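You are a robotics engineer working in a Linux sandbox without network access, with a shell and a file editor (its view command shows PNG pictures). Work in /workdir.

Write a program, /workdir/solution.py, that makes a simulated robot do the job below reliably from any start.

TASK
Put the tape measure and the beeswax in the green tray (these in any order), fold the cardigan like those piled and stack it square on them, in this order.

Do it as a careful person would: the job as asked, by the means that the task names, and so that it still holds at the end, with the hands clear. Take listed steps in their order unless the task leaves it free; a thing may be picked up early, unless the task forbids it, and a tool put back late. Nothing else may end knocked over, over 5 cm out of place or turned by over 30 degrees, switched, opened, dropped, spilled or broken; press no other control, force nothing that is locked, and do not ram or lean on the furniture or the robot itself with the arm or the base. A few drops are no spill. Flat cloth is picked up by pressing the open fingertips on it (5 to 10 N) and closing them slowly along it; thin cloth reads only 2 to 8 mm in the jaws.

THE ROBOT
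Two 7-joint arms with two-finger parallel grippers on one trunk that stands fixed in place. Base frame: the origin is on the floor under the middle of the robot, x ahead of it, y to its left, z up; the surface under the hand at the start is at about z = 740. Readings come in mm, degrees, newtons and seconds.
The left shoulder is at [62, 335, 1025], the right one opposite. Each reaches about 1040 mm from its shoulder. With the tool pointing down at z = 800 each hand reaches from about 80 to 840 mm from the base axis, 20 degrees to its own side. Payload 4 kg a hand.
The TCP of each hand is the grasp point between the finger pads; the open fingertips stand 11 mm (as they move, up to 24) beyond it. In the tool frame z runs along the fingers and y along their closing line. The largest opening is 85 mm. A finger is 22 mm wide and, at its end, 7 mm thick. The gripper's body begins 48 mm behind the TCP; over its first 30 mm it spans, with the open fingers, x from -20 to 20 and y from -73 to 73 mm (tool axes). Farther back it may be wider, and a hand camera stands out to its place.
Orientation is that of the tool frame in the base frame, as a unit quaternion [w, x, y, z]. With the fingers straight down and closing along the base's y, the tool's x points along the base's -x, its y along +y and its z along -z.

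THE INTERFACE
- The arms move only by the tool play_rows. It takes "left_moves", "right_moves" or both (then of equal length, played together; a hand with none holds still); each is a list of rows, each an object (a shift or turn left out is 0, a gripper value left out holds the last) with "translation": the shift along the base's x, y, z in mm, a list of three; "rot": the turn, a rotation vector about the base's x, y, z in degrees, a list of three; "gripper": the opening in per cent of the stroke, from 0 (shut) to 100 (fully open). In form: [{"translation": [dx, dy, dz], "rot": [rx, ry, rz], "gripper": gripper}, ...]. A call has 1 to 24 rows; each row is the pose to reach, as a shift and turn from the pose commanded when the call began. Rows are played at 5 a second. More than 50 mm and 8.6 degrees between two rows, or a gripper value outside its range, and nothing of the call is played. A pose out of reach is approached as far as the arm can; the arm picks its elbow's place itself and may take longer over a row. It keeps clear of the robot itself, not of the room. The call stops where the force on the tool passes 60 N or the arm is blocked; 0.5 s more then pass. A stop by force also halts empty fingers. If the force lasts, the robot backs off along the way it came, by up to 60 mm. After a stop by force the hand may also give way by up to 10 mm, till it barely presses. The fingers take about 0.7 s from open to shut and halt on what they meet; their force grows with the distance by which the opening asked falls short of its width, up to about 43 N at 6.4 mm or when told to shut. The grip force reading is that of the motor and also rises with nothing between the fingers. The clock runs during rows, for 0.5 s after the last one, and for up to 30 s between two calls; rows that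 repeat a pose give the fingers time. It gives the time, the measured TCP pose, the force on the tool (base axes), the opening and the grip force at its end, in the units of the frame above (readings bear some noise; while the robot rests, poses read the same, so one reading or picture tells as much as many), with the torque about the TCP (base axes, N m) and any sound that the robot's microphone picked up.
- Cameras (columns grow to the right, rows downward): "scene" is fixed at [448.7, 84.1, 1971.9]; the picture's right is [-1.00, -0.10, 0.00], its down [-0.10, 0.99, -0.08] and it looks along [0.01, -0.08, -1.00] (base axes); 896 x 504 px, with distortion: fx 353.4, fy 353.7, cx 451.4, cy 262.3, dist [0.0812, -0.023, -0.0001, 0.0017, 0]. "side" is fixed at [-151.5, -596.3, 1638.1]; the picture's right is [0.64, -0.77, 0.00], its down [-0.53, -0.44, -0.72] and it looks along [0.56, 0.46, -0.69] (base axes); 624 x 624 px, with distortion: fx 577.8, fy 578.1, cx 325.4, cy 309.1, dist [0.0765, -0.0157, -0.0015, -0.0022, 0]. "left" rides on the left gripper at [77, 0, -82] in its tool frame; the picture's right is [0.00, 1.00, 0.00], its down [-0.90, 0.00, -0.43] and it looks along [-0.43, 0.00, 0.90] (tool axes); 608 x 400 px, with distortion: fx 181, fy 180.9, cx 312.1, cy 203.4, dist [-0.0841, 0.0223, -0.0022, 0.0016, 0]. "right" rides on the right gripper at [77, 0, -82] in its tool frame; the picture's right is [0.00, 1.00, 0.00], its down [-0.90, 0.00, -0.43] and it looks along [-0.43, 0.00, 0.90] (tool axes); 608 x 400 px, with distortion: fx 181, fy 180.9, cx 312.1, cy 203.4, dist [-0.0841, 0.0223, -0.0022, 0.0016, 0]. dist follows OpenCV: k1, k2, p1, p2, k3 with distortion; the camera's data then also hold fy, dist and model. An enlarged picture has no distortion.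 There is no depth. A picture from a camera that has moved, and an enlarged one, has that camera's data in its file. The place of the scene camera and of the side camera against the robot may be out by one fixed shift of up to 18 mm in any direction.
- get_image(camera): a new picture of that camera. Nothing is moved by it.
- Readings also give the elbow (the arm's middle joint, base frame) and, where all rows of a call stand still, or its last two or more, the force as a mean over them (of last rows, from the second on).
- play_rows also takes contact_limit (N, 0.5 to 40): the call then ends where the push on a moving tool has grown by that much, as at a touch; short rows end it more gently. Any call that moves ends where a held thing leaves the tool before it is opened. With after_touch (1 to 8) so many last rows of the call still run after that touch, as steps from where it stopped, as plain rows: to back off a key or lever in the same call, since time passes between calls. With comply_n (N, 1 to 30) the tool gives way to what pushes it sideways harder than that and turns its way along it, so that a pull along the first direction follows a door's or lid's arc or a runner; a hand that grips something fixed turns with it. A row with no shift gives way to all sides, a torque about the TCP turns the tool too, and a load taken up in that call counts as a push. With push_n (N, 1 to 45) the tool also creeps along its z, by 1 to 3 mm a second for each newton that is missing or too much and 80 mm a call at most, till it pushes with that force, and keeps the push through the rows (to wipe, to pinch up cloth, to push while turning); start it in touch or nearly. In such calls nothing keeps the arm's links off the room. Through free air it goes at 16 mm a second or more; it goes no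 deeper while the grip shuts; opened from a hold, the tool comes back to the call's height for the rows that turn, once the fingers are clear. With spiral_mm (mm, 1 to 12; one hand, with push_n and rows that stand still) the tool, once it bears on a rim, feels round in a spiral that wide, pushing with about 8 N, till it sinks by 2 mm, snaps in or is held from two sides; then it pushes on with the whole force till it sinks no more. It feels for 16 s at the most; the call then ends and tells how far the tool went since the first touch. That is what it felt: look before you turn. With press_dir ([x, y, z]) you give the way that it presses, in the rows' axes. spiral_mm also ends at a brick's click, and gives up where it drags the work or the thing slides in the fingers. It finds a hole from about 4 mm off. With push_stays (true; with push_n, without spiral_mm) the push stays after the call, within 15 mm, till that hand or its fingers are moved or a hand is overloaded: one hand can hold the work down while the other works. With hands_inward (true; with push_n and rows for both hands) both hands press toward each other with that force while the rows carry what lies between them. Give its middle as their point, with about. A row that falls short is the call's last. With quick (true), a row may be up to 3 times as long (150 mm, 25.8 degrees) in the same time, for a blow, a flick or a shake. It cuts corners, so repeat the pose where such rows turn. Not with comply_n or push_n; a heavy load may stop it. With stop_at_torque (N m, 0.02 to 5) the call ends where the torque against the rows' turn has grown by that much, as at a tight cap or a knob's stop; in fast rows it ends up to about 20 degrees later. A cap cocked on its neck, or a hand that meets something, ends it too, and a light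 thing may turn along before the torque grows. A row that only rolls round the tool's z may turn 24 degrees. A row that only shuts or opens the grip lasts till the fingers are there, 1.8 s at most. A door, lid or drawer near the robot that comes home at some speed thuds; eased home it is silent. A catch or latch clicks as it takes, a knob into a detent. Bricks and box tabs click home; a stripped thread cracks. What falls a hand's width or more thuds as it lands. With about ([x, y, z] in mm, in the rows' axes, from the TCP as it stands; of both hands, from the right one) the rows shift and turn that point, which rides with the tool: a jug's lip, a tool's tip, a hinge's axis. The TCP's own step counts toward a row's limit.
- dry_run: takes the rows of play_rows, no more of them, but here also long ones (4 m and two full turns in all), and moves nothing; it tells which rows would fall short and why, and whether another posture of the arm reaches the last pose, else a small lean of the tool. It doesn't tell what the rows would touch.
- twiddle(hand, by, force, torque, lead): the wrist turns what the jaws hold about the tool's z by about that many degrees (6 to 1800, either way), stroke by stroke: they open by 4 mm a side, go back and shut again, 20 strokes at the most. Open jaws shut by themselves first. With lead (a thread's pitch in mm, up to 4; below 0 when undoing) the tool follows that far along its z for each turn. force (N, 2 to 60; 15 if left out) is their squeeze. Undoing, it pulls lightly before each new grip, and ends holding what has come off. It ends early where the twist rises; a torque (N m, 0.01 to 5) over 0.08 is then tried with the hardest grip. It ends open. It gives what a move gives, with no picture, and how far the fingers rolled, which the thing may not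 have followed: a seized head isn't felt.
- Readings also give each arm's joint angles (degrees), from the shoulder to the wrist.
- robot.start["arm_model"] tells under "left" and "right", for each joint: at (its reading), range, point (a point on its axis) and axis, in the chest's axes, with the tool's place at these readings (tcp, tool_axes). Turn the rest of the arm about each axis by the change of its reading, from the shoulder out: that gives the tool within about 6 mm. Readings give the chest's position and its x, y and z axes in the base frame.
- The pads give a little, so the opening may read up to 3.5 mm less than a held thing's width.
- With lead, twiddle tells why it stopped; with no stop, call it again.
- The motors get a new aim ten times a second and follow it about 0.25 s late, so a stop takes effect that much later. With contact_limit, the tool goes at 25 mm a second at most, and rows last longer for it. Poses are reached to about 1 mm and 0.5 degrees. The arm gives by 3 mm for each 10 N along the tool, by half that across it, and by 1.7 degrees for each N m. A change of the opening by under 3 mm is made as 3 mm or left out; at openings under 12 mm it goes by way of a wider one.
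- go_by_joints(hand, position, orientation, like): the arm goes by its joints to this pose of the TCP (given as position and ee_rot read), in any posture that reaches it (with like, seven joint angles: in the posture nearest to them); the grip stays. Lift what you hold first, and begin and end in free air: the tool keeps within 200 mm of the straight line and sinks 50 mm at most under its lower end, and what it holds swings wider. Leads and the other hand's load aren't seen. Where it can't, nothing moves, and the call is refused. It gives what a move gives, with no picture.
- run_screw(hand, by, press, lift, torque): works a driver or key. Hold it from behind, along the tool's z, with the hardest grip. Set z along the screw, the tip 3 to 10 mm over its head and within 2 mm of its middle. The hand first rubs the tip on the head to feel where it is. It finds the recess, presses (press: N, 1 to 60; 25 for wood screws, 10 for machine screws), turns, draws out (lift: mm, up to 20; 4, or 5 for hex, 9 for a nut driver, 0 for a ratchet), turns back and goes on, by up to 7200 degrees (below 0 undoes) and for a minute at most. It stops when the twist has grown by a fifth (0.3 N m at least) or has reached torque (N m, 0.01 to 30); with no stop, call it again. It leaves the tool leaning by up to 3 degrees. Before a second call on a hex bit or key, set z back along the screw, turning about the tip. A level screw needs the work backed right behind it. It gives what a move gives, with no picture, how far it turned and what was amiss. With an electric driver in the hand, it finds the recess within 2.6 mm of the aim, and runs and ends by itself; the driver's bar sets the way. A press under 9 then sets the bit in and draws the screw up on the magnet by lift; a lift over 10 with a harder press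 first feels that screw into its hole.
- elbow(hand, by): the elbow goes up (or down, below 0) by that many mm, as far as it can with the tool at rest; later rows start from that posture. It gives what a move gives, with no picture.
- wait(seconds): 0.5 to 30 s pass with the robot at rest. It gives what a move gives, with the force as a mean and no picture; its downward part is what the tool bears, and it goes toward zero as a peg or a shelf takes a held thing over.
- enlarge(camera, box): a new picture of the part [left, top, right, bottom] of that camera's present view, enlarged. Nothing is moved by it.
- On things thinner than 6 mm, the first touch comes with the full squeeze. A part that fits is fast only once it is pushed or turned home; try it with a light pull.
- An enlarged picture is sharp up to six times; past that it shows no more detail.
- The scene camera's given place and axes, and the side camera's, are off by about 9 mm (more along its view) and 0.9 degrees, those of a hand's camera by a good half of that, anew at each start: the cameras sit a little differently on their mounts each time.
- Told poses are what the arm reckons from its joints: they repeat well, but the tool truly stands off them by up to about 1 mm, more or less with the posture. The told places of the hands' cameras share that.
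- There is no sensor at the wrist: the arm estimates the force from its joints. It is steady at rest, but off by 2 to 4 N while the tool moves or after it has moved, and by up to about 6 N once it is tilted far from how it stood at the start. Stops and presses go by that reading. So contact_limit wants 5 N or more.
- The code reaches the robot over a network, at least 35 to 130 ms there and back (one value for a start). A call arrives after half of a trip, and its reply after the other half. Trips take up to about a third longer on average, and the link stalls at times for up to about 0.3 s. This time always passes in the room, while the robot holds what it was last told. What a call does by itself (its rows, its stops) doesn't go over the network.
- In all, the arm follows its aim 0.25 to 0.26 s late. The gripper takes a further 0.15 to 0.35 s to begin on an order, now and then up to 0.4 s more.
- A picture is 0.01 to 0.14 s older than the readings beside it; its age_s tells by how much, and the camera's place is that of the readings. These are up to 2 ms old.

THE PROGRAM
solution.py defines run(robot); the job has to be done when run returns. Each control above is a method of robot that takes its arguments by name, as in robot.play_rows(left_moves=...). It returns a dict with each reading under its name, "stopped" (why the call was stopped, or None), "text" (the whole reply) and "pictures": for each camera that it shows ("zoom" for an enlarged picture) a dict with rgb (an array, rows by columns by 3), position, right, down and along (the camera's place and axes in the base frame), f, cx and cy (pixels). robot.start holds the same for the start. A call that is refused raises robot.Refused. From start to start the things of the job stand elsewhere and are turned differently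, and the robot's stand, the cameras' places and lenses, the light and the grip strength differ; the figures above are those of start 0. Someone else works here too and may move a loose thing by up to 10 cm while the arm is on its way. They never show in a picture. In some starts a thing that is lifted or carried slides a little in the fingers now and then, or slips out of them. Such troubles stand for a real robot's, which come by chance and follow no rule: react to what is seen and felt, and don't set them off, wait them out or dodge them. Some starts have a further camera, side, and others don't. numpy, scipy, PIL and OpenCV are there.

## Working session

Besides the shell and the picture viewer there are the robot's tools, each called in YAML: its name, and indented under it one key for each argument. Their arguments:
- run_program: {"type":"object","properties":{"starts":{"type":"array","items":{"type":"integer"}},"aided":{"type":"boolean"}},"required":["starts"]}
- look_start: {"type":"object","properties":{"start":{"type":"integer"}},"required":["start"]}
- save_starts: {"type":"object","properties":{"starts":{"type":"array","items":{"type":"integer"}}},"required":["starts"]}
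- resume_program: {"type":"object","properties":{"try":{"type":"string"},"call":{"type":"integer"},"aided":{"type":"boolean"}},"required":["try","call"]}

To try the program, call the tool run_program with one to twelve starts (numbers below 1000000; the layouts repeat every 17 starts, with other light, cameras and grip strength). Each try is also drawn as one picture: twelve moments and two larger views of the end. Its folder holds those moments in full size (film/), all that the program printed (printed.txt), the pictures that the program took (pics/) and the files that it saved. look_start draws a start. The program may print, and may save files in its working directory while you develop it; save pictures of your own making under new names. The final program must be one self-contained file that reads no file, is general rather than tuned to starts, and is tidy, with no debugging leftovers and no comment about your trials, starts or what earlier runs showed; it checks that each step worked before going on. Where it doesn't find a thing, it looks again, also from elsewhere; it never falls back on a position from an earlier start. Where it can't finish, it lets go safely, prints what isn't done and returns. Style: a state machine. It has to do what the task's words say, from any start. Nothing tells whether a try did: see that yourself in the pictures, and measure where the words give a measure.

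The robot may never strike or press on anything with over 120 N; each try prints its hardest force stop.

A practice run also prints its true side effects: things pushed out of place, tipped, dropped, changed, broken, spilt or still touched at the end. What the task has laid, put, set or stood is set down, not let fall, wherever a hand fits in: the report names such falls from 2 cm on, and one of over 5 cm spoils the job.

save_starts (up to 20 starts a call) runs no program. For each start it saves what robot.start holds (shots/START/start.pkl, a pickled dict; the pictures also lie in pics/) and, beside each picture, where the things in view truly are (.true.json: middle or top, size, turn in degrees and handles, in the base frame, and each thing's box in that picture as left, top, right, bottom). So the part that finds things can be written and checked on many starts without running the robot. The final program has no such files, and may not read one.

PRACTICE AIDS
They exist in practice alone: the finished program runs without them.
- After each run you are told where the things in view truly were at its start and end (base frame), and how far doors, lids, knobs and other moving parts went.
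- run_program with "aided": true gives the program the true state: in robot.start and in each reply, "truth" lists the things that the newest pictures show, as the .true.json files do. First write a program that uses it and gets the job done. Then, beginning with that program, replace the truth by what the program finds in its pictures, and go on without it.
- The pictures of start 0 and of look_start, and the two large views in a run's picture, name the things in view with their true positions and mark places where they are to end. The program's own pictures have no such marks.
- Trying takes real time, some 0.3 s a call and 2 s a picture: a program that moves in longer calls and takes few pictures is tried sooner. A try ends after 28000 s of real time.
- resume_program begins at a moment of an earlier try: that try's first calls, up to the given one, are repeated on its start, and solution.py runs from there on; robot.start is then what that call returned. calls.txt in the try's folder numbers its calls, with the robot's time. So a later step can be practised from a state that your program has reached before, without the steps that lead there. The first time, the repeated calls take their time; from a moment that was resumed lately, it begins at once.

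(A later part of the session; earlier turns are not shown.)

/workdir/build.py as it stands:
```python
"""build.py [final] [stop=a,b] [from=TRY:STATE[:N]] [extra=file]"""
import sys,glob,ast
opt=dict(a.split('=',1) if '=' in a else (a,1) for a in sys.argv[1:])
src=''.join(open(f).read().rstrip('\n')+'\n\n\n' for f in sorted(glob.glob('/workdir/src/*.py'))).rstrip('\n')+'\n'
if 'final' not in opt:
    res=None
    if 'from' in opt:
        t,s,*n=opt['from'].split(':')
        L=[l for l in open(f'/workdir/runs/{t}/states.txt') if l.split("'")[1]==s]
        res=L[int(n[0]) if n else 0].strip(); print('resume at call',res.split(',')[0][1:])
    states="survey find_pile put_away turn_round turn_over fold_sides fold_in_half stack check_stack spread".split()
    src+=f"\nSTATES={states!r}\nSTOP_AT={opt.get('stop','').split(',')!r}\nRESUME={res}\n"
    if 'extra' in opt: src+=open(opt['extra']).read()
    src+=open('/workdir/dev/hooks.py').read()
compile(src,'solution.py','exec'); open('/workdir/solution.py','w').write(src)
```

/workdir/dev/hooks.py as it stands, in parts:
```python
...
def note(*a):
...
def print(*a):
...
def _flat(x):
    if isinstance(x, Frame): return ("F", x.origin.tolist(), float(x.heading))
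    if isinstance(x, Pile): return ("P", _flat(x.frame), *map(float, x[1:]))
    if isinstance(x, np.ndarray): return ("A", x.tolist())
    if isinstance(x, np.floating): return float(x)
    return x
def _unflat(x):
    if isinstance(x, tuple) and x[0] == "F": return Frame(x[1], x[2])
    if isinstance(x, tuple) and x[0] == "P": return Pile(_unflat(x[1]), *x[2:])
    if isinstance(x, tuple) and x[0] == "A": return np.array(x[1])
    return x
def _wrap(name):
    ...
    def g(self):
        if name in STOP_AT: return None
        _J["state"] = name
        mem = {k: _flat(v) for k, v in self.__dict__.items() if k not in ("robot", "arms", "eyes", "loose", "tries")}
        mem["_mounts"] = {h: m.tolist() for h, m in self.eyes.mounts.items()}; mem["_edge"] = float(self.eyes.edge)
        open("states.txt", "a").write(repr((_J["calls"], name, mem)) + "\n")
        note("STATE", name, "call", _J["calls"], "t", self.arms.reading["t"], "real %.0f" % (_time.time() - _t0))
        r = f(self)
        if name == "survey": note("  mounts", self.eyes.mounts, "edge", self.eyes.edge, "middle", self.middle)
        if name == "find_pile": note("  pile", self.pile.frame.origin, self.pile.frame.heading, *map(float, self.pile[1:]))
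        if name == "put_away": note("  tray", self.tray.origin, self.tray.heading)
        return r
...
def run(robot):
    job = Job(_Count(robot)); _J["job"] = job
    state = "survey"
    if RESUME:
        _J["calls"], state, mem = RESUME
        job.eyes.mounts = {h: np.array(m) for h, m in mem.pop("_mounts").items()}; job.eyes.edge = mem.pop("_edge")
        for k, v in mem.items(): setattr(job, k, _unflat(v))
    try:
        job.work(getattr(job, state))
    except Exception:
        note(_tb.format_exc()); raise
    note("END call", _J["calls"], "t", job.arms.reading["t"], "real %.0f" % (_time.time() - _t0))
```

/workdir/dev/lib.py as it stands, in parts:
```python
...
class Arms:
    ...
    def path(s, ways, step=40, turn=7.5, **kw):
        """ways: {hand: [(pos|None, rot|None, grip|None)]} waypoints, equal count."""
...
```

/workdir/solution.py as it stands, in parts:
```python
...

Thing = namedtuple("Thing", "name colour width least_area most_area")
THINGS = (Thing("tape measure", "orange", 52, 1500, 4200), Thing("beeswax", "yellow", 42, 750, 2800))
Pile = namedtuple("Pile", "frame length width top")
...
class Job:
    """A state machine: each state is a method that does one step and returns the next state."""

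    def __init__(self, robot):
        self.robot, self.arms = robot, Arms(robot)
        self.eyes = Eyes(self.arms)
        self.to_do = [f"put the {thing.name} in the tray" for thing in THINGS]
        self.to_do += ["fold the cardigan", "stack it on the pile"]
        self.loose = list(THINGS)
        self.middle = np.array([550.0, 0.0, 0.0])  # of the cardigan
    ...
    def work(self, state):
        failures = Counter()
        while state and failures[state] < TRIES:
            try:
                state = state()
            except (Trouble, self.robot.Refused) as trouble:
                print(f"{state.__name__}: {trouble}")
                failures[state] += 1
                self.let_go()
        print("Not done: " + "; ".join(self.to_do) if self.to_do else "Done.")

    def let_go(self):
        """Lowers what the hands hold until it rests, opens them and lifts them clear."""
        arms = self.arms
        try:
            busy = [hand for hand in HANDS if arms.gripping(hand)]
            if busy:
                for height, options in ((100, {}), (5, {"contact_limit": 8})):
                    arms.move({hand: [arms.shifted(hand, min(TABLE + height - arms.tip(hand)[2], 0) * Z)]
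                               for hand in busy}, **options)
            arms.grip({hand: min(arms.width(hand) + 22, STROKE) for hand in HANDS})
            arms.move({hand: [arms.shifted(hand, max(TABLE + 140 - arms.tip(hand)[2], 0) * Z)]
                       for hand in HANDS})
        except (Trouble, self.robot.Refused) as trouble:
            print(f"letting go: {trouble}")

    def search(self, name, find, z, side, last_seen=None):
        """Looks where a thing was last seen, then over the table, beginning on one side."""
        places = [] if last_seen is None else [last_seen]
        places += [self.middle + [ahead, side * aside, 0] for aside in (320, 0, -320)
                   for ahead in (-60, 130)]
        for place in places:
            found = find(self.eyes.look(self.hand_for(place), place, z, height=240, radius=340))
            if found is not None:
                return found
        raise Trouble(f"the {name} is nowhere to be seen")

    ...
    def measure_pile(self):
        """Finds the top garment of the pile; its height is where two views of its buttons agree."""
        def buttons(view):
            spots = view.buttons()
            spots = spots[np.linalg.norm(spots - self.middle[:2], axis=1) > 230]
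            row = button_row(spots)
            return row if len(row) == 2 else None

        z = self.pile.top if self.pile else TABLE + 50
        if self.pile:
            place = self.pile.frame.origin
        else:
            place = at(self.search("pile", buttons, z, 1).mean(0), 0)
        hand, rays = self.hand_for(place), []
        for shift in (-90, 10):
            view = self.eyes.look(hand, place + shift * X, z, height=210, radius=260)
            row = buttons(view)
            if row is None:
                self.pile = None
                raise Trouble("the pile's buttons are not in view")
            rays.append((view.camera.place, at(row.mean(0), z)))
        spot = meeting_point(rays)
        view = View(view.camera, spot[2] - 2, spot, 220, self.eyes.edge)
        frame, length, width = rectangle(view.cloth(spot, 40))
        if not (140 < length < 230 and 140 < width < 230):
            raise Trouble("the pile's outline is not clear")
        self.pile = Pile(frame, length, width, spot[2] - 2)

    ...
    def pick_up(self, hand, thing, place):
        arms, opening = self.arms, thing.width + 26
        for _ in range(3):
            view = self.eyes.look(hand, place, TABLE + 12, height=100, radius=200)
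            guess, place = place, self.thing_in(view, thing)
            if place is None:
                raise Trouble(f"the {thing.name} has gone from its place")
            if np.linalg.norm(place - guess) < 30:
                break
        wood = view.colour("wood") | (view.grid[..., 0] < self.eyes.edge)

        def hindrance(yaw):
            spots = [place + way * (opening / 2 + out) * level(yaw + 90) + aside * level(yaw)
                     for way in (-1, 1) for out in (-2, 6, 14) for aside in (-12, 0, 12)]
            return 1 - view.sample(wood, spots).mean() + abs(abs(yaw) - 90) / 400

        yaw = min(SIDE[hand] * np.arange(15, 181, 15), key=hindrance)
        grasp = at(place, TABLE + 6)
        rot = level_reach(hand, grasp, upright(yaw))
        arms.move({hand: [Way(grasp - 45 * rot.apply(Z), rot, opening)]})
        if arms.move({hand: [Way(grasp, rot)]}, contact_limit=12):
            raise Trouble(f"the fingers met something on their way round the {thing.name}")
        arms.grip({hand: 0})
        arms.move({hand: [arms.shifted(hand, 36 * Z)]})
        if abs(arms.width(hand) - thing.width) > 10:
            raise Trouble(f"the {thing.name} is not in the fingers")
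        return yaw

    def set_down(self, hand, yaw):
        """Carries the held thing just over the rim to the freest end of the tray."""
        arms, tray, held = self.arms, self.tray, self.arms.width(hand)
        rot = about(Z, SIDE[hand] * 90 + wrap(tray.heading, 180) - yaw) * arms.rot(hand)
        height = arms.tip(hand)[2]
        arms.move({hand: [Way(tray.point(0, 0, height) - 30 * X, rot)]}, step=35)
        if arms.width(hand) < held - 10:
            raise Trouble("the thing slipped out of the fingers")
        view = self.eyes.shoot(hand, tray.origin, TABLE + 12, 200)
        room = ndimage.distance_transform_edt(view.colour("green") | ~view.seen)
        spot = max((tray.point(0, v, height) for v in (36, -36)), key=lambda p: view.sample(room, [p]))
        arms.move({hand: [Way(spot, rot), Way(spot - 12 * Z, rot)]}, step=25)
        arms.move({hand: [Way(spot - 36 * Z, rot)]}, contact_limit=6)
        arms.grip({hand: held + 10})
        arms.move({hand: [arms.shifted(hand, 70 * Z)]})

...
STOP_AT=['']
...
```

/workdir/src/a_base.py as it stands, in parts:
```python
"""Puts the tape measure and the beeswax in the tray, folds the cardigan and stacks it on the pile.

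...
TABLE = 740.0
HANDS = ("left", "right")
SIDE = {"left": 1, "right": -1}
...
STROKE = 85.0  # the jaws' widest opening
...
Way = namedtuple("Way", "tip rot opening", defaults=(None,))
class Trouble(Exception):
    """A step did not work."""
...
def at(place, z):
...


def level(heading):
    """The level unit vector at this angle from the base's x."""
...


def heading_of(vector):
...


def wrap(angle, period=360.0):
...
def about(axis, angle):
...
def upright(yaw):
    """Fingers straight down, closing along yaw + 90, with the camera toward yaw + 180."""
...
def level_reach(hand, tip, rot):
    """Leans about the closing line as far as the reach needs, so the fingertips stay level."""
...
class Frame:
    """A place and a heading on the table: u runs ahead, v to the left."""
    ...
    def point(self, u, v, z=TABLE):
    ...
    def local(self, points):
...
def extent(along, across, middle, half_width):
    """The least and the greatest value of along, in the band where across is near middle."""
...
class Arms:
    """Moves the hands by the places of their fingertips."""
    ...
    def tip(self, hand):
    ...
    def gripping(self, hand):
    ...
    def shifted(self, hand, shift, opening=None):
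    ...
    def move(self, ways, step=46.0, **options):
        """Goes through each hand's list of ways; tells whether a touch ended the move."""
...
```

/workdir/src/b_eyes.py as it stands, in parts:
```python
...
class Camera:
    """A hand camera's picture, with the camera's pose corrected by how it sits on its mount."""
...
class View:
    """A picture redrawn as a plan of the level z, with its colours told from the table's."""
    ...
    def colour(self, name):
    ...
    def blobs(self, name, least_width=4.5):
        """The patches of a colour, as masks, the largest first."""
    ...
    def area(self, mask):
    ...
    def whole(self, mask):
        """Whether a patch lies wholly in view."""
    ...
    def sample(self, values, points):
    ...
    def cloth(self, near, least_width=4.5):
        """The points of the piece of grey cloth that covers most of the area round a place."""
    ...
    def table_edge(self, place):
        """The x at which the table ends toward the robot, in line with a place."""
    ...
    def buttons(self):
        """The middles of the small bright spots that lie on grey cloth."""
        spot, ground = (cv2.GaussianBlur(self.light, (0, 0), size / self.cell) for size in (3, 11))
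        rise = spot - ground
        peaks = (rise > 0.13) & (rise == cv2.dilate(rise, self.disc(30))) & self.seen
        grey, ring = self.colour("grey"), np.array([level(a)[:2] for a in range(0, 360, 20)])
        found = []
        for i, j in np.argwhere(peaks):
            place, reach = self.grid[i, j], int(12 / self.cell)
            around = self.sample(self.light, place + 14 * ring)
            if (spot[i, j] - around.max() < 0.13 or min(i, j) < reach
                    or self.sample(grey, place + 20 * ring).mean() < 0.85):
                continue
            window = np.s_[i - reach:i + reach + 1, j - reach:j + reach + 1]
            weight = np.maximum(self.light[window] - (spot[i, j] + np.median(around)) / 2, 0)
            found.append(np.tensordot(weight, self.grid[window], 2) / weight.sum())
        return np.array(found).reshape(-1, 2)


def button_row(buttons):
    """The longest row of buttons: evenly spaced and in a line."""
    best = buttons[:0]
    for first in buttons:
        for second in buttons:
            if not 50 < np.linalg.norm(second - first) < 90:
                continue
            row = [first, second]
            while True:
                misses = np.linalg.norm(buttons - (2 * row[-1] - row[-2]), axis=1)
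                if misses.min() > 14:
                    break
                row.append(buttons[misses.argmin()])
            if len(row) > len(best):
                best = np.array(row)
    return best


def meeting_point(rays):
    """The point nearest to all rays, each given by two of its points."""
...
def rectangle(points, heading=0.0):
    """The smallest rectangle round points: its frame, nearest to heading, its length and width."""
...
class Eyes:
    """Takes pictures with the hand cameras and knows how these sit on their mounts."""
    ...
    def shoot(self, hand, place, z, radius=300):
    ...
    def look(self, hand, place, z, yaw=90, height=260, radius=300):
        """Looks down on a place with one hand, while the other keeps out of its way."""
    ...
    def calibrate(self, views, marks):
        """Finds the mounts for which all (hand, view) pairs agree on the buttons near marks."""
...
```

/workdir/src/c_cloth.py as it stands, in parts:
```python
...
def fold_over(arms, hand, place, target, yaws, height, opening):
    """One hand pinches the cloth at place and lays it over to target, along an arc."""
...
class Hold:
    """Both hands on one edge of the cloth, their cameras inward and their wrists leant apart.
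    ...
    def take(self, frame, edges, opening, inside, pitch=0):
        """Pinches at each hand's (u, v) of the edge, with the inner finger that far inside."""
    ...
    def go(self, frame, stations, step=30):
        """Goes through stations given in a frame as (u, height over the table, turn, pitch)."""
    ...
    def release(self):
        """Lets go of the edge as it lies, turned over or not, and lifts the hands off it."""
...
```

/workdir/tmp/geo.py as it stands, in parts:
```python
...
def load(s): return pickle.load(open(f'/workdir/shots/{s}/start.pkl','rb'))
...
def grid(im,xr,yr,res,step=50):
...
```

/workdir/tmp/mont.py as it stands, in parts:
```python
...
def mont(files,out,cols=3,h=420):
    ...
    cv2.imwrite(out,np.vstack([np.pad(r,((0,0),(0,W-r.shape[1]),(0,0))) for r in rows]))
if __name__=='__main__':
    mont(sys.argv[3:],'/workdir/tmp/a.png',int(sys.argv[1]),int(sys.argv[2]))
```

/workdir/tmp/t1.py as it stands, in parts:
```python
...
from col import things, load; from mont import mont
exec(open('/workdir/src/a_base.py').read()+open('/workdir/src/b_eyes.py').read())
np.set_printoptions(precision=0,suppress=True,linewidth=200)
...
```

```bash
cd /workdir; cat > tmp/vw.py <<'E'
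"""vw.py out cols h TRY:n,n,n ... : draws saved views"""
import sys,glob,pickle; sys.path.insert(0,'/workdir/tmp')
from mont import mont
for f in sorted(glob.glob('/workdir/src/*.py')): exec(open(f).read())
np.set_printoptions(precision=1,suppress=True,linewidth=200)
def getview(t,n,z=None,radius=None,cell=1.5,place=None):
    f=glob.glob(f'/workdir/runs/{t}*/v{int(n):02d}_*.pkl')[0]; d=pickle.load(open(f,'rb'))
    v=View(Camera(d['pic'],d['opening'],d['mount']),z or d['z'],d['place'] if place is None else place,radius or d['radius'],d['edge'],cell); v.name=f.split('/')[-2]+' '+f.split('/')[-1][:-4]
    return v
def draw(v,marks=(),lines=True):
    im=np.clip(v.rgb[:,:,::-1]*(200/np.percentile(v.rgb[v.seen],85)),0,255).astype(np.uint8).copy(); im[~v.seen]//=2
    if lines:
      for n,c in (('grey',(255,0,0)),('orange',(0,0,255)),('yellow',(255,0,255)),('green',(255,255,0))):
        for b in v.blobs(n): cv2.drawContours(im,cv2.findContours(b.astype(np.uint8),cv2.RETR_LIST,cv2.CHAIN_APPROX_NONE)[0],-1,c,1)
      for p in list(v.buttons())+list(marks):
        i,j=(np.array(p)[:2]-v.grid[0,0])/v.cell; cv2.circle(im,(int(j+.5),int(i+.5)),6,(0,0,255),1)
    im=np.ascontiguousarray(im[::-1,::-1]); x1,y1=v.grid[-1,-1]; x0,y0=v.grid[0,0]
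    for x in range(int(np.ceil(x0/50))*50,int(x1),50):
        r=int((x1-x)/v.cell)
        if x%100==0: cv2.putText(im,str(x),(2,r+4),0,0.35,(0,255,255),1,cv2.LINE_AA)
        for y in range(int(np.ceil(y0/50))*50,int(y1),50): cv2.circle(im,(int((y1-y)/v.cell),r),1,(0,0,255),-1)
    for y in range(int(np.ceil(y0/100))*100,int(y1),100): cv2.putText(im,str(y),(int((y1-y)/v.cell)-12,im.shape[0]-4),0,0.35,(0,255,255),1,cv2.LINE_AA)
    cv2.putText(im,v.name,(30,12),0,0.4,(0,0,255),1,cv2.LINE_AA)
    return im
if __name__=='__main__':
    o=dict(a.split('=') for a in sys.argv[1:] if '=' in a); ims=[]
    for a in sys.argv[1:]:
        if '=' in a: continue
        t,ns=a.split(':')
        if not ns[0].isdigit() and ns[0]!='-': ns=[f.split('/')[-1][1:3] for f in sorted(glob.glob(f'/workdir/runs/{t}/v*_{ns}*.pkl'))]
        else: ns=ns.split(',')
        for n in ns:
            if int(n)<0: n=sorted(glob.glob(f'/workdir/runs/{t}/v*.pkl'))[int(n)].split('/')[-1][1:3]
            r=float(o['r']) if 'r' in o else None; h=int(o.get('h',400))
            v=getview(t+'/.',n,float(o['z']) if 'z' in o else None,r) if 0 else None
            d=pickle.load(open(glob.glob(f'/workdir/runs/{t}/v{int(n):02d}_*.pkl')[0],'rb')); rr=r or d['radius']
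            v=View(Camera(d['pic'],d['opening'],d['mount']),float(o.get('z',d['z'])),d['place'],rr,d['edge'],2*rr/h); v.name=f'{t} {n}'
            ims.append(draw(v,lines=o.get('lines','1')=='1'))
    mont(ims,'/workdir/tmp/a.png',int(o.get('c',4)),int(o.get('h',400)))
E
head -50 runs/015_start14/log.txt | cut -c1-220; grep mounts runs/015_start2/log.txt; python3 tmp/vw.py 015_start14:2,3,4,9,11,12,13 015_start2:13
```

```text
STATE survey call 0 t 0.0 real 0
    play t=3.4 n=13  | r [550. -57. 979.] miss 1 F[-0.  1. -1.] w85.2 gf0 | l [450. 340. 960.] miss 1 F[1. 0. 1.] w85.2 gf0
  view v01_survey right [550.   0.   0.] 744.0
    play t=5.8 n=8  | r [500.  36. 980.] miss 1 F[ 1. -3. -1.] w85.2 gf0 | l [450. 405. 961.] miss 1 F[ 1. -1.  1.] w85.2 gf0
  view v02_survey right [450.8  65.2   0. ] 744.0
    play t=8.3 n=8  | r [451.   8. 851.] miss 1 F[ 1. -0. -1.] w85.2 gf0
  view v03_survey right [450.8  65.2   0. ] 744.0
    play t=10.9 n=9  | r [395.  51. 959.] miss 1 F[ 1. -1. -1.] w85.2 gf0
  view v04_survey right [450.8  65.2   0. ] 744.0
    play t=13.6 n=10  | r [ 451.    8. 1001.] miss 1 F[-2. -2. -1.] w85.2 gf0
  view v05_survey right [450.8  65.2   0. ] 744.0
    play t=16.4 n=9  | l [500.  93. 980.] miss 1 F[-1. -0.  1.] w85.2 gf0 | r [ 449. -275.  959.] miss 1 F[ 2. -0.  0.] w85.2 gf0
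  view v06_survey left [450.8  65.2   0. ] 744.0
    play t=18.8 n=8  | l [451. 122. 850.] miss 1 F[-1. -1.  1.] w85.2 gf0
  view v07_survey left [450.8  65.2   0. ] 744.0
    play t=21.3 n=9  | l [396.  81. 961.] miss 1 F[-1.  2. -0.] w85.2 gf0
  view v08_survey left [450.8  65.2   0. ] 744.0
    play t=24.1 n=10  | l [451. 122. 999.] miss 1 F[ 1. -0.  2.] w85.2 gf0
  view v09_survey left [450.8  65.2   0. ] 744.0
  view v10_survey left [450.8  65.2   0. ] 740.0
  mounts {'left': array([-0. , -0.5,  1.1,  0.1,  0.3,  0.4]), 'right': array([ 6.2, -2.9, 11.3, -0.1,  0.3, -0.1])} edge 239.3 middle [450.8  65.2   0. ]
STATE find_pile call 19 t 24.1 real 40
    play t=27.5 n=8  | l [391. 442. 980.] miss 1 F[ 0.  0. -0.] w85.2 gf0
  view v11_find_pile left [390.8 385.2   0. ] 790.0
    play t=29.2 n=4  | l [537. 444. 950.] miss 0 F[-0. -0.  2.] w85.2 gf0
  view v12_find_pile left [536.7 386.7   0. ] 790.0
    play t=31.3 n=3  | l [637. 445. 951.] miss 2 F[-1.  0.  1.] w85.2 gf0
  view v13_find_pile left [636.7 386.7   0. ] 790.0
PRINT find_pile: the pile's outline is not clear
    play t=32.4 n=1  | l [637. 445. 951.] miss 0 F[-1.  0.  1.] w85.2 gf0 | r [ 449. -275.  959.] miss 0 F[-0. -2. -0.] w85.2 gf0
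    play t=33.2 n=1  | l [637. 445. 951.] miss 0 F[-1.  0.  1.] w85.2 gf0 | r [ 449. -275.  959.] miss 0 F[-0. -2. -0.] w85.2 gf0
STATE find_pile call 27 t 33.2 real 54
    play t=35.7 n=6  | l [390. 442. 980.] miss 1 F[0. 0. 1.] w85.2 gf0
  view v14_find_pile left [390.8 385.2   0. ] 790.0
    play t=38.1 n=4  | l [536. 444. 951.] miss 1 F[-2.  1.  0.] w85.2 gf0
  view v15_find_pile left [536.6 386.6   0. ] 790.0
    play t=39.5 n=3  | l [637. 443. 948.] miss 2 F[-2. -0.  1.] w85.2 gf0
  view v16_find_pile left [636.6 386.6   0. ] 790.0
PRINT find_pile: the pile's outline is not clear
    play t=41.2 n=1  | l [638. 443. 949.] miss 1 F[-1.  0.  1.] w85.2 gf0 | r [ 449. -275.  959.] miss 0 F[ 0. -1.  1.] w85.2 gf0
    play t=42.0 n=1  | l [638. 443. 949.] miss 0 F[-1.  0.  2.] w85.2 gf0 | r [ 449. -275.  959.] miss 0 F[ 0. -1.  1.] w85.2 gf0
STATE find_pile call 35 t 42.0 real 68
    play t=44.0 n=6  | l [390. 442. 980.] miss 1 F[0. 1. 2.] w85.2 gf0
  view v17_find_pile left [390.8 385.2   0. ] 790.0
    play t=45.6 n=4  | l [537. 444. 949.] miss 1 F[-1.  2.  2.] w85.2 gf0
  view v18_find_pile left [536.6 386.3   0. ] 790.0
    play t=47.1 n=3  | l [636. 443. 951.] miss 1 F[-0.  1.  1.] w85.2 gf0
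  view v19_find_pile left [636.6 386.3   0. ] 790.0
PRINT find_pile: the pile's outline is not clear
    play t=48.0 n=1  | l [636. 443. 951.] miss 0 F[-0.  1.  0.] w85.2 gf0 | r [ 449. -275.  959.] miss 0 F[-1. -2.  0.] w85.2 gf0
  mounts {'left': array([ 1.5, -0.5, -4. ,  0.5,  0.6,  0. ]), 'right': array([-2. ,  0.9, -7.1, -0.7,  0.3,  0.1])} edge 390.9 middle [611.4  60.9   0. ]
```

View /workdir/tmp/a.png

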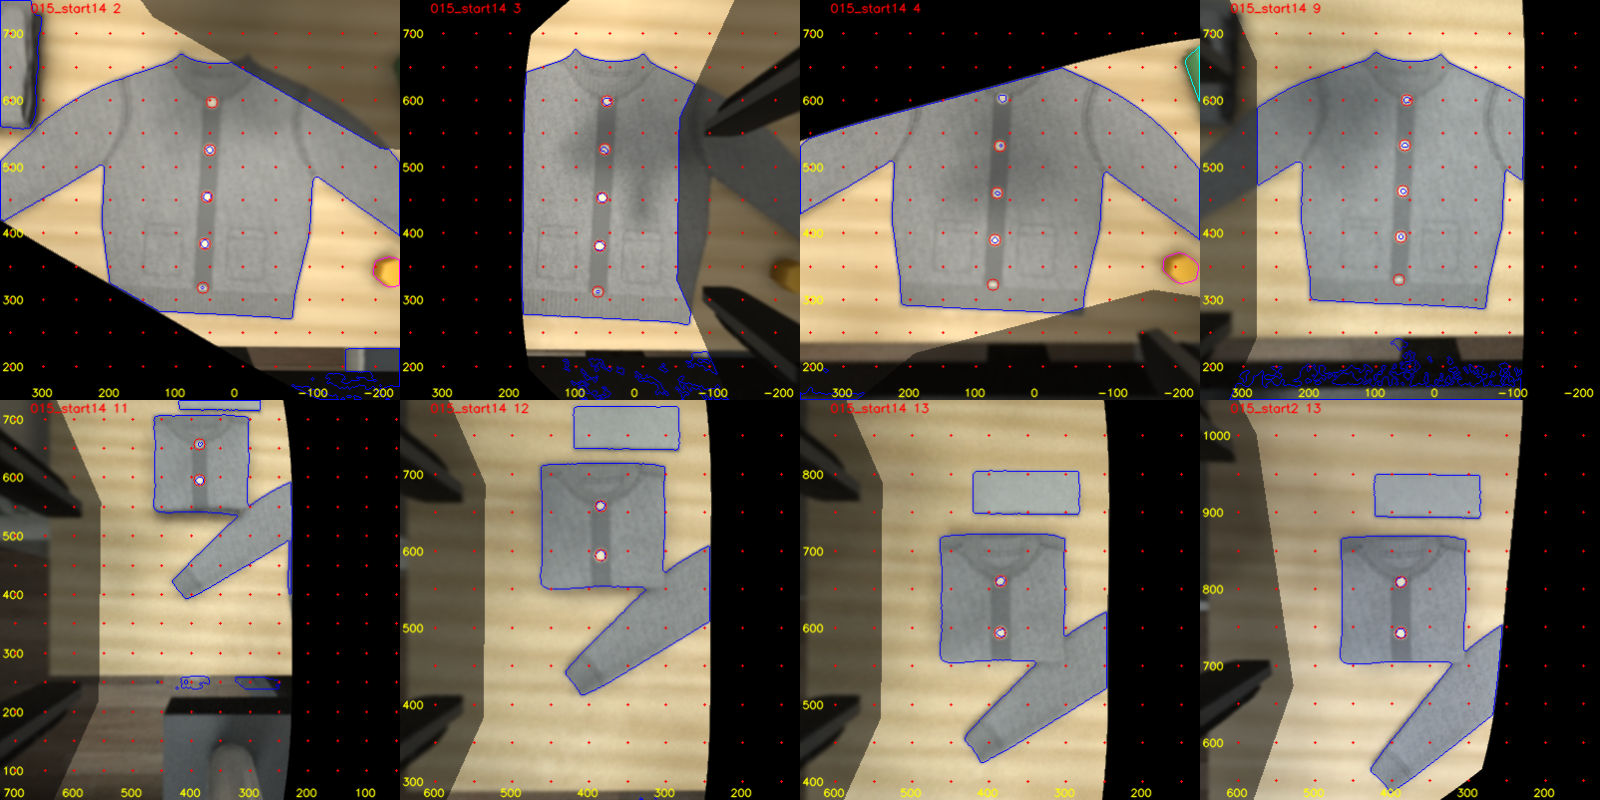

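```bash
cd /workdir; cat > src/d_job.py <<'E'
# ---------------------------------------------------------------- the job

Thing = namedtuple("Thing", "name colour width least_area most_area")
THINGS = (Thing("tape measure", "orange", 52, 1500, 4200), Thing("beeswax", "yellow", 42, 750, 2800))
CLOTH = TABLE + 4  # the level of cloth that lies flat
COLLAR_X = 412.0  # where the collar has to lie for the hands to reach every fold
SHOULDER_V = 140.0  # how far from the cardigan's middle its shoulders are held
HALF_WIDTH = 80.0  # of the cardigan with its sides folded in
TRIES = 4


class Job:
    """A state machine: each state is a method that does one step and returns the next state."""

    def __init__(self, robot):
        self.robot, self.arms = robot, Arms(robot)
        self.eyes = Eyes(self.arms)
        self.loose, self.tries = list(THINGS), Counter()
        self.folded = self.stacked = False
        self.middle = np.array([550.0, 0.0, 0.0])  # of the cardigan as it was found
        self.pile = self.tray = None
        self.frame = None  # of the cardigan while it is folded
        self.sides = list(HANDS)  # that are still to be folded in

    def work(self, state):
        failures = Counter()
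        while state and failures[state] < TRIES:
            try:
                state = state()
            except (Trouble, self.robot.Refused) as trouble:
                print(f"{state.__name__}: {trouble}")
                failures[state] += 1
                self.let_go()
        for thing in self.loose:
            print(f"Not done: the {thing.name} is not in the tray.")
        if not self.folded:
            print("Not done: the cardigan is not folded.")
        if not self.stacked:
            print("Not done: the cardigan is not stacked square on the pile.")

    def let_go(self):
        """Lowers what the hands hold until it rests, opens them and lifts them clear."""
        arms = self.arms

        def to_height(hands, height, keep):
            return {hand: [arms.shifted(hand, keep(TABLE + height - arms.tip(hand)[2], 0) * Z)]
                    for hand in hands}

        try:
            busy = [hand for hand in HANDS if arms.gripping(hand)]
            if busy:
                arms.move(to_height(busy, 100, min))
                arms.move(to_height(busy, 5, min), contact_limit=8)
            arms.grip({hand: min(arms.width(hand) + 22, STROKE) for hand in HANDS})
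            arms.move(to_height(HANDS, 140, max))
        except (Trouble, self.robot.Refused) as trouble:
            print(f"let_go: {trouble}")

    def count_try(self, step, most):
        self.tries[step] += 1
        if self.tries[step] > most:
            raise Trouble(f"{step} keeps going wrong")

    # ---- finding things

    def hand_for(self, place):
        return "left" if place[1] > self.middle[1] else "right"

    def search(self, name, find, z, side, last_seen=None):
        """Looks where a thing was last seen, then all over the table, beginning on one side."""
        places = [] if last_seen is None else [last_seen]
        places += [self.middle + [ahead, side * aside, 0] for aside in (320, 0, -320)
                   for ahead in (30, -130, 170)]
        for place in places:
            found = find(self.eyes.look(self.hand_for(place), place, z, height=240, radius=340))
            if found is not None:
                return found
        raise Trouble(f"the {name} is nowhere to be seen")

    def survey(self):
        """Finds the cardigan and the pile, and by the buttons how the cameras sit on the hands."""
        row = self.search("cardigan", lambda view: view.row(4, 9), CLOTH, -1, self.middle)
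        self.middle = at(row.mean(0), 0)
        posts = ((30, 230), (90, 110), (165, 230), (90, 260))
        views = [(hand, self.eyes.look(hand, self.middle, CLOTH, yaw, height))
                 for hand in ("right", "left") for yaw, height in posts]
        self.eyes.calibrate(views, row)
        self.eyes.edge = self.eyes.shoot("left", self.middle, TABLE, 330).table_edge(self.middle)
        self.pile = at(self.search("pile", self.pile_buttons, TABLE + 50, 1).mean(0), TABLE + 50)
        return self.put_away

    def pile_buttons(self, view):
        spots = view.buttons()
        row = button_row(spots[np.abs(spots[:, 1] - self.middle[1]) > 170])
        return row if len(row) == 2 else None

    def measure_pile(self):
        """The frame and the top level of the pile; two views of its buttons give the level."""
        place = self.search("pile", self.pile_buttons, self.pile[2], 1, self.pile).mean(0)
        rays = []
        for shift in (-100, 15):
            view = self.eyes.look(self.hand_for(place), at(place, 0) + shift * X, self.pile[2],
                                  height=210, radius=260)
            row = self.pile_buttons(view)
            if row is None:
                raise Trouble("the pile's buttons are not in view")
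            rays.append((view.camera.place, at(row.mean(0), view.z)))
        self.pile = meeting_point(rays)
        view = View(view.camera, self.pile[2] - 10, self.pile, 220, self.eyes.edge)
        frame, length, width = rectangle(view.cloth(self.pile, 40))
        if not (140 < length < 230 and 140 < width < 230):
            raise Trouble("the pile's outline is not clear")
        return frame, self.pile[2] - 2

    # ---- the tape measure and the beeswax

    def put_away(self):
        """Looks whether the next loose thing is in the tray, and puts it there if it is not."""
        thing, side = self.loose[0], -np.sign(self.pile[1] - self.middle[1])
        self.tray = self.search("tray", View.tray, TABLE + 24, side, self.tray and self.tray.origin)
        place = self.search(thing.name, lambda view: view.thing(thing), TABLE + 12, side,
                            self.tray.origin)
        u, v = self.tray.local(place)
        if abs(u) < 40 and abs(v) < 65:
            self.loose.pop(0)
            return self.put_away if self.loose else self.turn_over
        self.count_try(f"putting the {thing.name} away", 8)
        hand = self.hand_for(self.tray.origin)
        self.set_down(hand, self.pick_up(hand, thing, place))
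        return self.put_away

    def pick_up(self, hand, thing, place):
        """Grips a thing where the fingers have room, and tells the yaw of the grip."""
        arms, opening = self.arms, thing.width + 26
        for _ in range(3):
            view = self.eyes.look(hand, place, TABLE + 12, height=100, radius=200)
            guess, place = place, view.thing(thing)
            if place is None:
                raise Trouble(f"the {thing.name} has gone from its place")
            if np.linalg.norm(place - guess) < 30:
                break
        free = view.colour("wood") | (view.grid[..., 0] < self.eyes.edge + 5)

        def hindrance(yaw):
            spots = [place + way * (opening / 2 + out) * level(yaw + 90) + aside * level(yaw)
                     for way in (-1, 1) for out in (-2, 6, 14) for aside in (-12, 0, 12)]
            return 1 - view.sample(free, spots).mean() + abs(abs(yaw) - 90) / 400

        yaw = min(SIDE[hand] * np.arange(15, 181, 15), key=hindrance)
        grasp = at(place, TABLE + 6)
        rot = level_reach(hand, grasp, upright(yaw))
        arms.move({hand: [Way(grasp - 40 * rot.apply(Z), rot, opening)]})
        if arms.move({hand: [Way(grasp, rot)]}, contact_limit=12):
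            raise Trouble(f"the fingers met something on their way round the {thing.name}")
        arms.grip({hand: 0})
        arms.move({hand: [arms.shifted(hand, 36 * Z)]})
        if abs(arms.width(hand) - thing.width) > 10:
            raise Trouble(f"the {thing.name} is not in the fingers")
        return yaw

    def set_down(self, hand, yaw):
        """Carries the held thing just over the rim and sets it in the freer end of the tray."""
        arms, held, height = self.arms, self.arms.width(hand), self.arms.tip(hand)[2]
        rot = about(Z, SIDE[hand] * 90 + wrap(self.tray.heading, 180) - yaw) * arms.rot(hand)
        before = self.tray.point(0, 0, height) + SIDE[hand] * 85 * Y
        arms.move({hand: [Way(before, rot)]}, step=35)
        if arms.width(hand) < held - 10:
            raise Trouble("the thing slipped out of the fingers")
        view = self.eyes.shoot(hand, self.tray.origin, TABLE + 12, 200)
        room = ndimage.distance_transform_edt(view.colour("green") | ~view.seen)
        spot = max((self.tray.point(0, v, height) for v in (36, -36)),
                   key=lambda spot: view.sample(room, [spot]))
        arms.move({hand: [Way(spot, rot), Way(spot - 12 * Z, rot)]}, step=25)
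        arms.move({hand: [Way(spot - 36 * Z, rot)]}, contact_limit=6)
        arms.grip({hand: held + 10})
        arms.move({hand: [arms.shifted(hand, 70 * Z)]})

    # ---- the cardigan

    def face_up_cardigan(self):
        """The frame of the open cardigan, with u toward its collar, and its points in the frame."""
        row = self.search("cardigan", lambda view: view.row(4, 9), CLOTH, -1, self.middle)
        frame = Frame(row.mean(0), heading_of(row[-1] - row[0]))
        points = np.vstack([
            self.eyes.look(hand, frame.origin + SIDE[hand] * 50 * Y, CLOTH).cloth(frame.origin)
            for hand in ("right", "left")])
        u, v = frame.local(points)
        if np.median(u[(np.abs(v) > 155) & (np.abs(v) < 185)]) < 0:
            frame = Frame(frame.origin, frame.heading + 180)
        return Frame(frame.origin, wrap(frame.heading)), *frame.local(points)

    def turn_over(self):
        """Lifts the cardigan by its shoulders and lays it on its face, with its collar near."""
        frame, u, v = self.face_up_cardigan()
        length = extent(u, v, 0, 60)[1] - extent(u, v, 0, 60)[0]
        hold = Hold(self.arms, 1, 24)
        grip = hold.take(frame, {hand: (extent(u, v, SIDE[hand] * SHOULDER_V, 1.5)[1],
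                                        SIDE[hand] * SHOULDER_V) for hand in HANDS}, 38, 30)
        hold.go(grip, [(-15, 44, 0, 0), (-60, 210, 80, 20)], 35)
        between = (self.pile[1] + self.tray.origin[1]) / 2
        self.frame = Frame((max(COLLAR_X, self.eyes.edge + 26), between), 0)
        hem, top = length + 13, length - 35
        hold.go(self.frame, [(hem, top, 90, 40)] * 3, 35)
        hold.go(self.frame, [(hem - 45, top - 45, 90, 40), (hem - 200, top - 195, 120, 40),
                             (73, 35, 170, 35), (48, 14, 180, 35)], 28)
        hold.release()
        return self.fold_sides

    def outline(self, hand, aside):
        """The points of the cardigan on its face, in its frame, which is moved to its collar."""
        middle = self.frame.point(180, 0)
        points = self.eyes.look(hand, middle + SIDE[hand] * aside * Y, CLOTH).cloth(middle, 12)
        u, v = self.frame.local(points)
        if not self.tries:
            tips = [points[band][u[band].argmin()] for band in (abs(v - 50) < 35, abs(v + 50) < 35)]
            self.frame = Frame(np.mean(tips, 0), 0)
        return self.frame.local(points)

    def fold_sides(self):
        """Makes the next fold that a side needs: the sleeve, the shoulder, then the lower part."""
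        hand = self.sides[0]
        side = SIDE[hand]
        u, v = self.outline(hand, 50)
        v = side * v

        def fold(place, target, yaws, height, opening):
            self.count_try(f"folding the {hand} side", 8)
            ends = [self.frame.point(along, side * aside) for along, aside in (place, target)]
            fold_over(self.arms, hand, *ends, side * np.array(yaws), height, opening)
            return self.fold_sides

        sleeve = (v > 150) & (u > 235)
        if sleeve.sum() > 150:
            cuff = sleeve & (u > u[sleeve].max() - 25)
            place = (u[cuff].max() - 11, max(v[cuff].mean(), v[cuff].max() - 24))
            return fold(place, (65, 40), (90, 148), 100, 34)
        upper = (u > 60) & (u < 200)
        edge = v[upper].max()
        if edge > HALF_WIDTH + 35:
            along = np.clip(u[upper & (v > edge - 10)].mean(), 100, 160)
            place = (along, extent(v, u, along, 11)[1] - 17)
            return fold(place, (along - 15, 2 * HALF_WIDTH - 8 - place[1]), (180, 180),
                        0.37 * edge, 42)
        edge = extent(v, u, 315, 11)[1]
        if edge > HALF_WIDTH + 14:
            return fold((315, edge + 2), (315, 2 * HALF_WIDTH + 10 - edge), (180, 180), 45, 34)
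        self.sides.pop(0)
        return self.fold_sides if self.sides else self.fold_in_half

    def fold_in_half(self):
        """Draws the folded strip nearer by its shoulders and lays them on its hem."""
        u, v = self.outline("right", 0)
        right, left = extent(v, u, 35, 15)
        edges = {hand: (extent(u, v, aside - SIDE[hand] * 8, 5)[0], aside - SIDE[hand] * 4)
                 for hand, aside in zip(HANDS, (left, right))}
        hem = self.frame.point(extent(u, v, 0, 40)[1], 0)
        hold = Hold(self.arms, -1, 25)
        grip = hold.take(self.frame, edges, 42, 35)
        span, drag = grip.local(hem)[0], hem[0] - 610
        hold.go(grip, [(-20, 20, 0, 0)])
        hold.half_span += 5
        start = Frame(grip.point(-drag, 0), grip.heading)
        hold.go(start, [(along * span, max(height * span, 22), 180 * along, pitch)
                        for along, height, pitch in ((0, 0, 0), (0.1, 0.15, 0), (0.25, 0.28, 0),
                                                     (0.42, 0.46, 5), (0.6, 0.46, 10))])
        view = self.eyes.shoot("left", start.point(span, 0), CLOTH, 150)
        hem = extent(*start.local(view.cloth(start.point(span - 10, 0))), 0, 30)[1]
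        end = hem - 37
        hold.go(start, [(end - 0.2 * span, 0.26 * span, 144, 25),
                        (end - 0.07 * span, 0.15 * span, 167, 35), (end, 18, 180, 35)], 25)
        hold.release()
        self.frame = Frame(start.point(hem - 88, 0), start.heading)
        self.folded = True
        return self.stack

    def stack(self):
        """Takes all layers at the collar end, and lays the packet on the pile, fold end first."""
        pile, top = self.measure_pile()
        view = self.eyes.look("left", self.frame.origin, TABLE + 10, height=200, radius=200)
        points = view.cloth(self.frame.origin, 12)
        row = view.row(2, 3)
        if row is None:
            raise Trouble("the cardigan's buttons are not on top")
        frame, length, width = rectangle(points)
        u, v = frame.local(points)
        hold = Hold(self.arms, 1, 12, 22)
        grip = hold.take(frame, {hand: (extent(u, v, SIDE[hand] * 64, 11)[1], SIDE[hand] * 68)
                                 for hand in HANDS}, 56, 49, -5)
        hold.half_span += 3
        hold.go(grip, [(-10, 45, 0, 0), (-90, 145, 0, 0), (-90, 220, 0, 0)])
        ahead, aside = frame.local(grip.origin)
        hang, rise, near = ahead + length / 2, top - TABLE, -length / 2
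        goal = Frame(pile.point(0, aside), pile.heading)
        hold.go(goal, [(near + 15, rise + hang + 30, 0, 0)] * 2, 35)
        hold.go(goal, [(near + 25, rise + hang, 0, 0), (near + 75, rise + hang - 55, 0, 0),
                       (ahead - 17, rise + 36, 0, 0), (ahead + 3, rise + 14, 0, 0)], 20)
        hold.release()
        self.frame = pile
        return self.check_stack

    def check_stack(self):
        view = self.eyes.look("left", self.frame.origin, self.pile[2] + 8, height=240, radius=200)
        self.eyes.look("left", self.middle, CLOTH)
        self.stacked = True
        return None


def run(robot):
    job = Job(robot)
    job.work(job.survey)
E
python3 - <<'E'
p='/workdir/src/b_eyes.py'; s=open(p).read()
s=s.replace('''        return np.array(found).reshape(-1, 2)
''','''        return np.array(found).reshape(-1, 2)

    def row(self, least, most):
        """The longest row of buttons in view, if it has a fitting number of them."""
        row = button_row(self.buttons())
        return row if least <= len(row) <= most else None

    def tray(self):
        """The tray's frame, with u along its short side, if it is wholly in view."""
        for mask in self.blobs("green", 3)[:1]:
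            frame, length, width = rectangle(self.grid[mask])
            if self.whole(mask) and 90 < min(length, width) and max(length, width) < 200:
                return Frame(frame.origin, frame.heading + (90 if length > width else 0))
        return None

    def thing(self, thing):
        """The place of a thing that is told by its colour and size, if it is wholly in view."""
        for mask in self.blobs(thing.colour, 10):
            if thing.least_area < self.area(mask) < thing.most_area and self.whole(mask):
                return at(self.grid[mask].mean(0), 0)
        return None
''')
open(p,'w').write(s)
p='/workdir/dev/hooks.py'; s=open(p).read()
s=s.replace('''    if isinstance(x, Pile): return ("P", _flat(x.frame), *map(float, x[1:]))\n''','').replace('''    if isinstance(x, tuple) and x[0] == "P": return Pile(_unflat(x[1]), *x[2:])\n''','')
s=s.replace('''        if name == "find_pile": note("  pile", self.pile.frame.origin, self.pile.frame.heading, *map(float, self.pile[1:]))\n''','')
s=s.replace('''"middle", self.middle)''','''"middle", self.middle, "pile", self.pile)''')
s=s.replace('''        if name in STOP_AT: return None\n''','').replace('''        r = f(self)\n''','''        if name in STOP_AT: return None\n        r = f(self)\n''')
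s=s.replace('''        for k, v in mem.items()''','''        if state != "put_away": job.loose = []\n        for k, v in mem.items()''')
open(p,'w').write(s)
p='/workdir/src/d_job.py'; s=open(p).read()
s=s.replace("        if not self.tries:\n",'        if not self.tries["folding the left side"]:\n')
open(p,'w').write(s)
E
python3 build.py stop=turn_over
```

```text
(no output)
```

run_program:
  starts: [14,2]

```text
start 14: the program ran to its end; ended at 78 s after 65 calls; force stops 0; side effects: none; picture: runs/016_start14/film.png
truly, at the start (base frame, mm): tape measure middle [262.0, -289.0, 751.0], turned 122.0 degrees; green tray top [635.0, -297.0, 745.0], turned 20.0 degrees; beeswax middle [354.0, -199.0, 750.0], turned 79.0 degrees; grey cardigan middle [474.0, 60.0, 742.0], its own corners (two of the hem, then the upper outer ends) [[390.0, 418.0, 746.0], [356.0, -287.0, 746.0], [607.0, -111.0, 741.0], [623.0, 218.0, 741.0]], the middle of its top edge [657.0, 51.0, 742.0], 100% lying open; folded cardigan middle [640.0, 383.0, 778.0], turned -89.0 degrees; folded cardigan middle [646.0, 391.0, 753.0], turned -91.0 degrees; green tray middle [635.0, -297.0, 752.0], turned 20.0 degrees
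truly, at the end (base frame, mm): tape measure middle [622.0, -259.0, 756.0], turned 143.0 degrees; green tray top [636.0, -297.0, 745.0], turned 20.0 degrees; beeswax middle [649.0, -330.0, 755.0], turned 94.0 degrees; grey cardigan middle [474.0, 60.0, 742.0], its own corners (two of the hem, then the upper outer ends) [[390.0, 418.0, 746.0], [356.0, -287.0, 746.0], [607.0, -111.0, 741.0], [623.0, 218.0, 741.0]], the middle of its top edge [657.0, 51.0, 742.0], 100% lying open; green tray middle [636.0, -297.0, 752.0], turned 20.0 degrees; orange shorts middle [575.0, -495.0, 782.0], its own corners (two of the hem, then the upper outer ends) [[527.0, -467.0, 741.0], [561.0, -551.0, 741.0], [613.0, -519.0, 744.0], [612.0, -470.0, 741.0]], the middle of its top edge [649.0, -475.0, 742.0], 19% lying open; folded cardigan middle [640.0, 383.0, 778.0], turned -89.0 degrees; folded cardigan middle [646.0, 391.0, 753.0], turned -91.0 degrees; small neck band middle [800.0, 347.0, 742.0], its own corners [[765.0, 268.0, 741.0], [831.0, 267.0, 741.0], [834.0, 268.0, 742.0], [768.0, 268.0, 743.0]], 56% lying open
Not done: the cardigan is not folded.
Not done: the cardigan is not stacked square on the pile.

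start 2: the program ran to its end; ended at 82 s after 73 calls; force stops 0; side effects: none; picture: runs/016_start2/film.png
truly, at the start (base frame, mm): tape measure middle [485.0, -254.0, 751.0], turned -30.0 degrees; green tray top [758.0, -299.0, 745.0], turned 3.0 degrees; beeswax middle [473.0, -162.0, 750.0], turned 96.0 degrees; grey cardigan middle [624.0, 60.0, 742.0], its own corners (two of the hem, then the upper outer ends) [[499.0, 405.0, 746.0], [547.0, -299.0, 746.0], [776.0, -95.0, 741.0], [754.0, 233.0, 741.0]], the middle of its top edge [807.0, 72.0, 742.0], 100% lying open
truly, at the end (base frame, mm): tape measure middle [757.0, -260.0, 756.0], turned -27.0 degrees; green tray top [758.0, -299.0, 745.0], turned 3.0 degrees; beeswax middle [759.0, -335.0, 755.0], turned 99.0 degrees; grey cardigan middle [624.0, 60.0, 742.0], its own corners (two of the hem, then the upper outer ends) [[499.0, 405.0, 746.0], [547.0, -299.0, 746.0], [776.0, -95.0, 741.0], [754.0, 233.0, 741.0]], the middle of its top edge [807.0, 72.0, 742.0], 100% lying open; green tray middle [758.0, -299.0, 752.0], turned 3.0 degrees; orange shorts middle [725.0, -494.0, 782.0], its own corners (two of the hem, then the upper outer ends) [[677.0, -467.0, 741.0], [712.0, -551.0, 741.0], [763.0, -519.0, 744.0], [762.0, -469.0, 741.0]], the middle of its top edge [799.0, -475.0, 742.0], 19% lying open; folded cardigan middle [790.0, 384.0, 778.0], turned -89.0 degrees; folded cardigan middle [795.0, 392.0, 753.0], turned -91.0 degrees; small neck band middle [950.0, 348.0, 742.0], its own corners [[915.0, 268.0, 741.0], [981.0, 268.0, 741.0], [984.0, 269.0, 742.0], [918.0, 268.0, 743.0]], 56% lying open
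put_away: the tape measure has gone from its place
Not done: the cardigan is not folded.
Not done: the cardigan is not stacked square on the pile.
```

```bash
cd /workdir; sed -n '/STATE put_away/,$p' runs/016_start2/log.txt | cut -c1-170 | head -48; python3 tmp/vw.py 016_start2:12,13,14,15,16,17,18,19,20,21,24,25 h=330 c=4
```

```text
STATE put_away call 21 t 26.3 real 33
    play t=28.0 n=5  | r [ 641. -317.  980.] miss 0 F[-1. -1.  1.] w85.1 gf0
  view v12_put_away right [ 641.3 -259.2    0. ] 764.0
    play t=29.4 n=3  | r [ 758. -356.  980.] miss 1 F[-1. -2.  2.] w85.1 gf0
  view v13_put_away right [ 758.  -298.4    0. ] 752.0
    play t=31.7 n=7  | r [ 488. -315.  839.] miss 1 F[ 0. -2.  2.] w85.1 gf0
  view v14_put_away right [ 488.7 -259.3    0. ] 752.0
PRINT put_away: the tape measure has gone from its place
    play t=32.6 n=1  | l [641. 438. 980.] miss 0 F[-2. -2.  1.] w85.1 gf0 | r [ 489. -316.  839.] miss 1 F[ 1. -1.  2.] w85.1 gf0
    play t=33.4 n=1  | l [641. 438. 980.] miss 0 F[-1. -2.  1.] w85.1 gf0 | r [ 489. -316.  881.] miss 1 F[ 2. -1.  2.] w85.1 gf0
STATE put_away call 29 t 33.4 real 42
    play t=35.5 n=7  | r [ 758. -355.  978.] miss 2 F[-1. -1.  1.] w85.1 gf0
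  view v15_put_away right [ 758.  -298.4    0. ] 764.0
    play t=36.4 n=1  | r [ 760. -356.  982.] miss 2 F[-0.  0.  1.] w85.1 gf0
  view v16_put_away right [ 759.9 -299.2    0. ] 752.0
    play t=38.6 n=7  | r [ 486. -311.  840.] miss 1 F[ 1. -2.  2.] w85.1 gf0
  view v17_put_away right [ 486.8 -254.3    0. ] 752.0
    play t=40.2 n=2  | r [ 489. -256.  786.] miss 1 F[ 1. -2.  1.] w78.3 gf0
    play t=42.4 n=1 ('contact_limit', 12)  | r [ 489. -256.  746.] miss 0 F[1. 1. 2.] w78.3 gf0
    play t=44.2 n=1  | r [ 489. -256.  747.] miss 0 F[0. 0. 3.] w50.4 gf39
    play t=45.0 n=1  | r [ 489. -256.  783.] miss 0 F[0. 0. 0.] w50.4 gf39
    play t=47.5 n=9  | r [ 760. -385.  782.] miss 1 F[ 1. -1.  2.] w50.4 gf39
  view v18_put_away right [ 759.9 -299.2    0. ] 752.0
    play t=49.4 n=6  | r [ 759. -263.  771.] miss 1 F[ 0. -1.  2.] w50.4 gf39
    play t=51.2 n=1 ('contact_limit', 6) stopped in row 1 (right hand): the force on the tool changed by as much as was asked; the commanded pose now lies on the row's li
    play t=52.4 n=1  | r [ 758. -263.  751.] miss 0 F[-1.  0.  2.] w60.7 gf0
    play t=53.4 n=2  | r [ 758. -263.  821.] miss 1 F[ 1. -1.  2.] w60.7 gf0
  tray [ 759.9 -299.2    0. ] 2.3
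STATE put_away call 45 t 53.4 real 65
    play t=55.0 n=5  | r [ 760. -356.  980.] miss 1 F[ 0. -1.  1.] w60.7 gf0
  view v19_put_away right [ 759.9 -299.2    0. ] 764.0
    play t=55.9 n=1  | r [ 760. -357.  980.] miss 1 F[ 0. -1.  3.] w60.7 gf0
  view v20_put_away right [ 759.3 -300.5    0. ] 752.0
    play t=57.2 n=3  | r [ 641. -316.  981.] miss 1 F[ 1. -0.  3.] w60.7 gf0
  view v21_put_away right [ 641.3 -259.2    0. ] 752.0
  tray [ 759.3 -300.5    0. ] 2.4
STATE put_away call 51 t 57.2 real 72
    play t=58.5 n=3  | r [ 759. -358.  980.] miss 1 F[-0. -0.  4.] w60.7 gf0
  view v22_put_away right [ 759.3 -300.5    0. ] 764.0
    play t=59.4 n=1  | r [ 759. -356.  980.] miss 0 F[ 0. -2.  2.] w60.7 gf0
  view v23_put_away right [ 759.  -299.3    0. ] 752.0
    play t=61.0 n=3  | r [ 642. -316.  980.] miss 0 F[1. 1. 1.] w60.7 gf0
  view v24_put_away right [ 641.3 -259.2    0. ] 752.0
    play t=63.0 n=6  | r [ 473. -220.  840.] miss 1 F[ 0. -2.  1.] w60.7 gf0
  view v25_put_away right [ 473.5 -162.4    0. ] 752.0
    play t=64.6 n=2  | r [ 475. -161.  786.] miss 1 F[-0. -2.  1.] w67.5 gf0
    play t=66.8 n=1 ('contact_limit', 12)  | r [ 474. -161.  746.] miss 0 F[ 0. -3.  2.] w67.5 gf0
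    play t=68.7 n=1  | r [ 474. -161.  746.] miss 0 F[ 0. -3.  2.] w42.5 gf40
```

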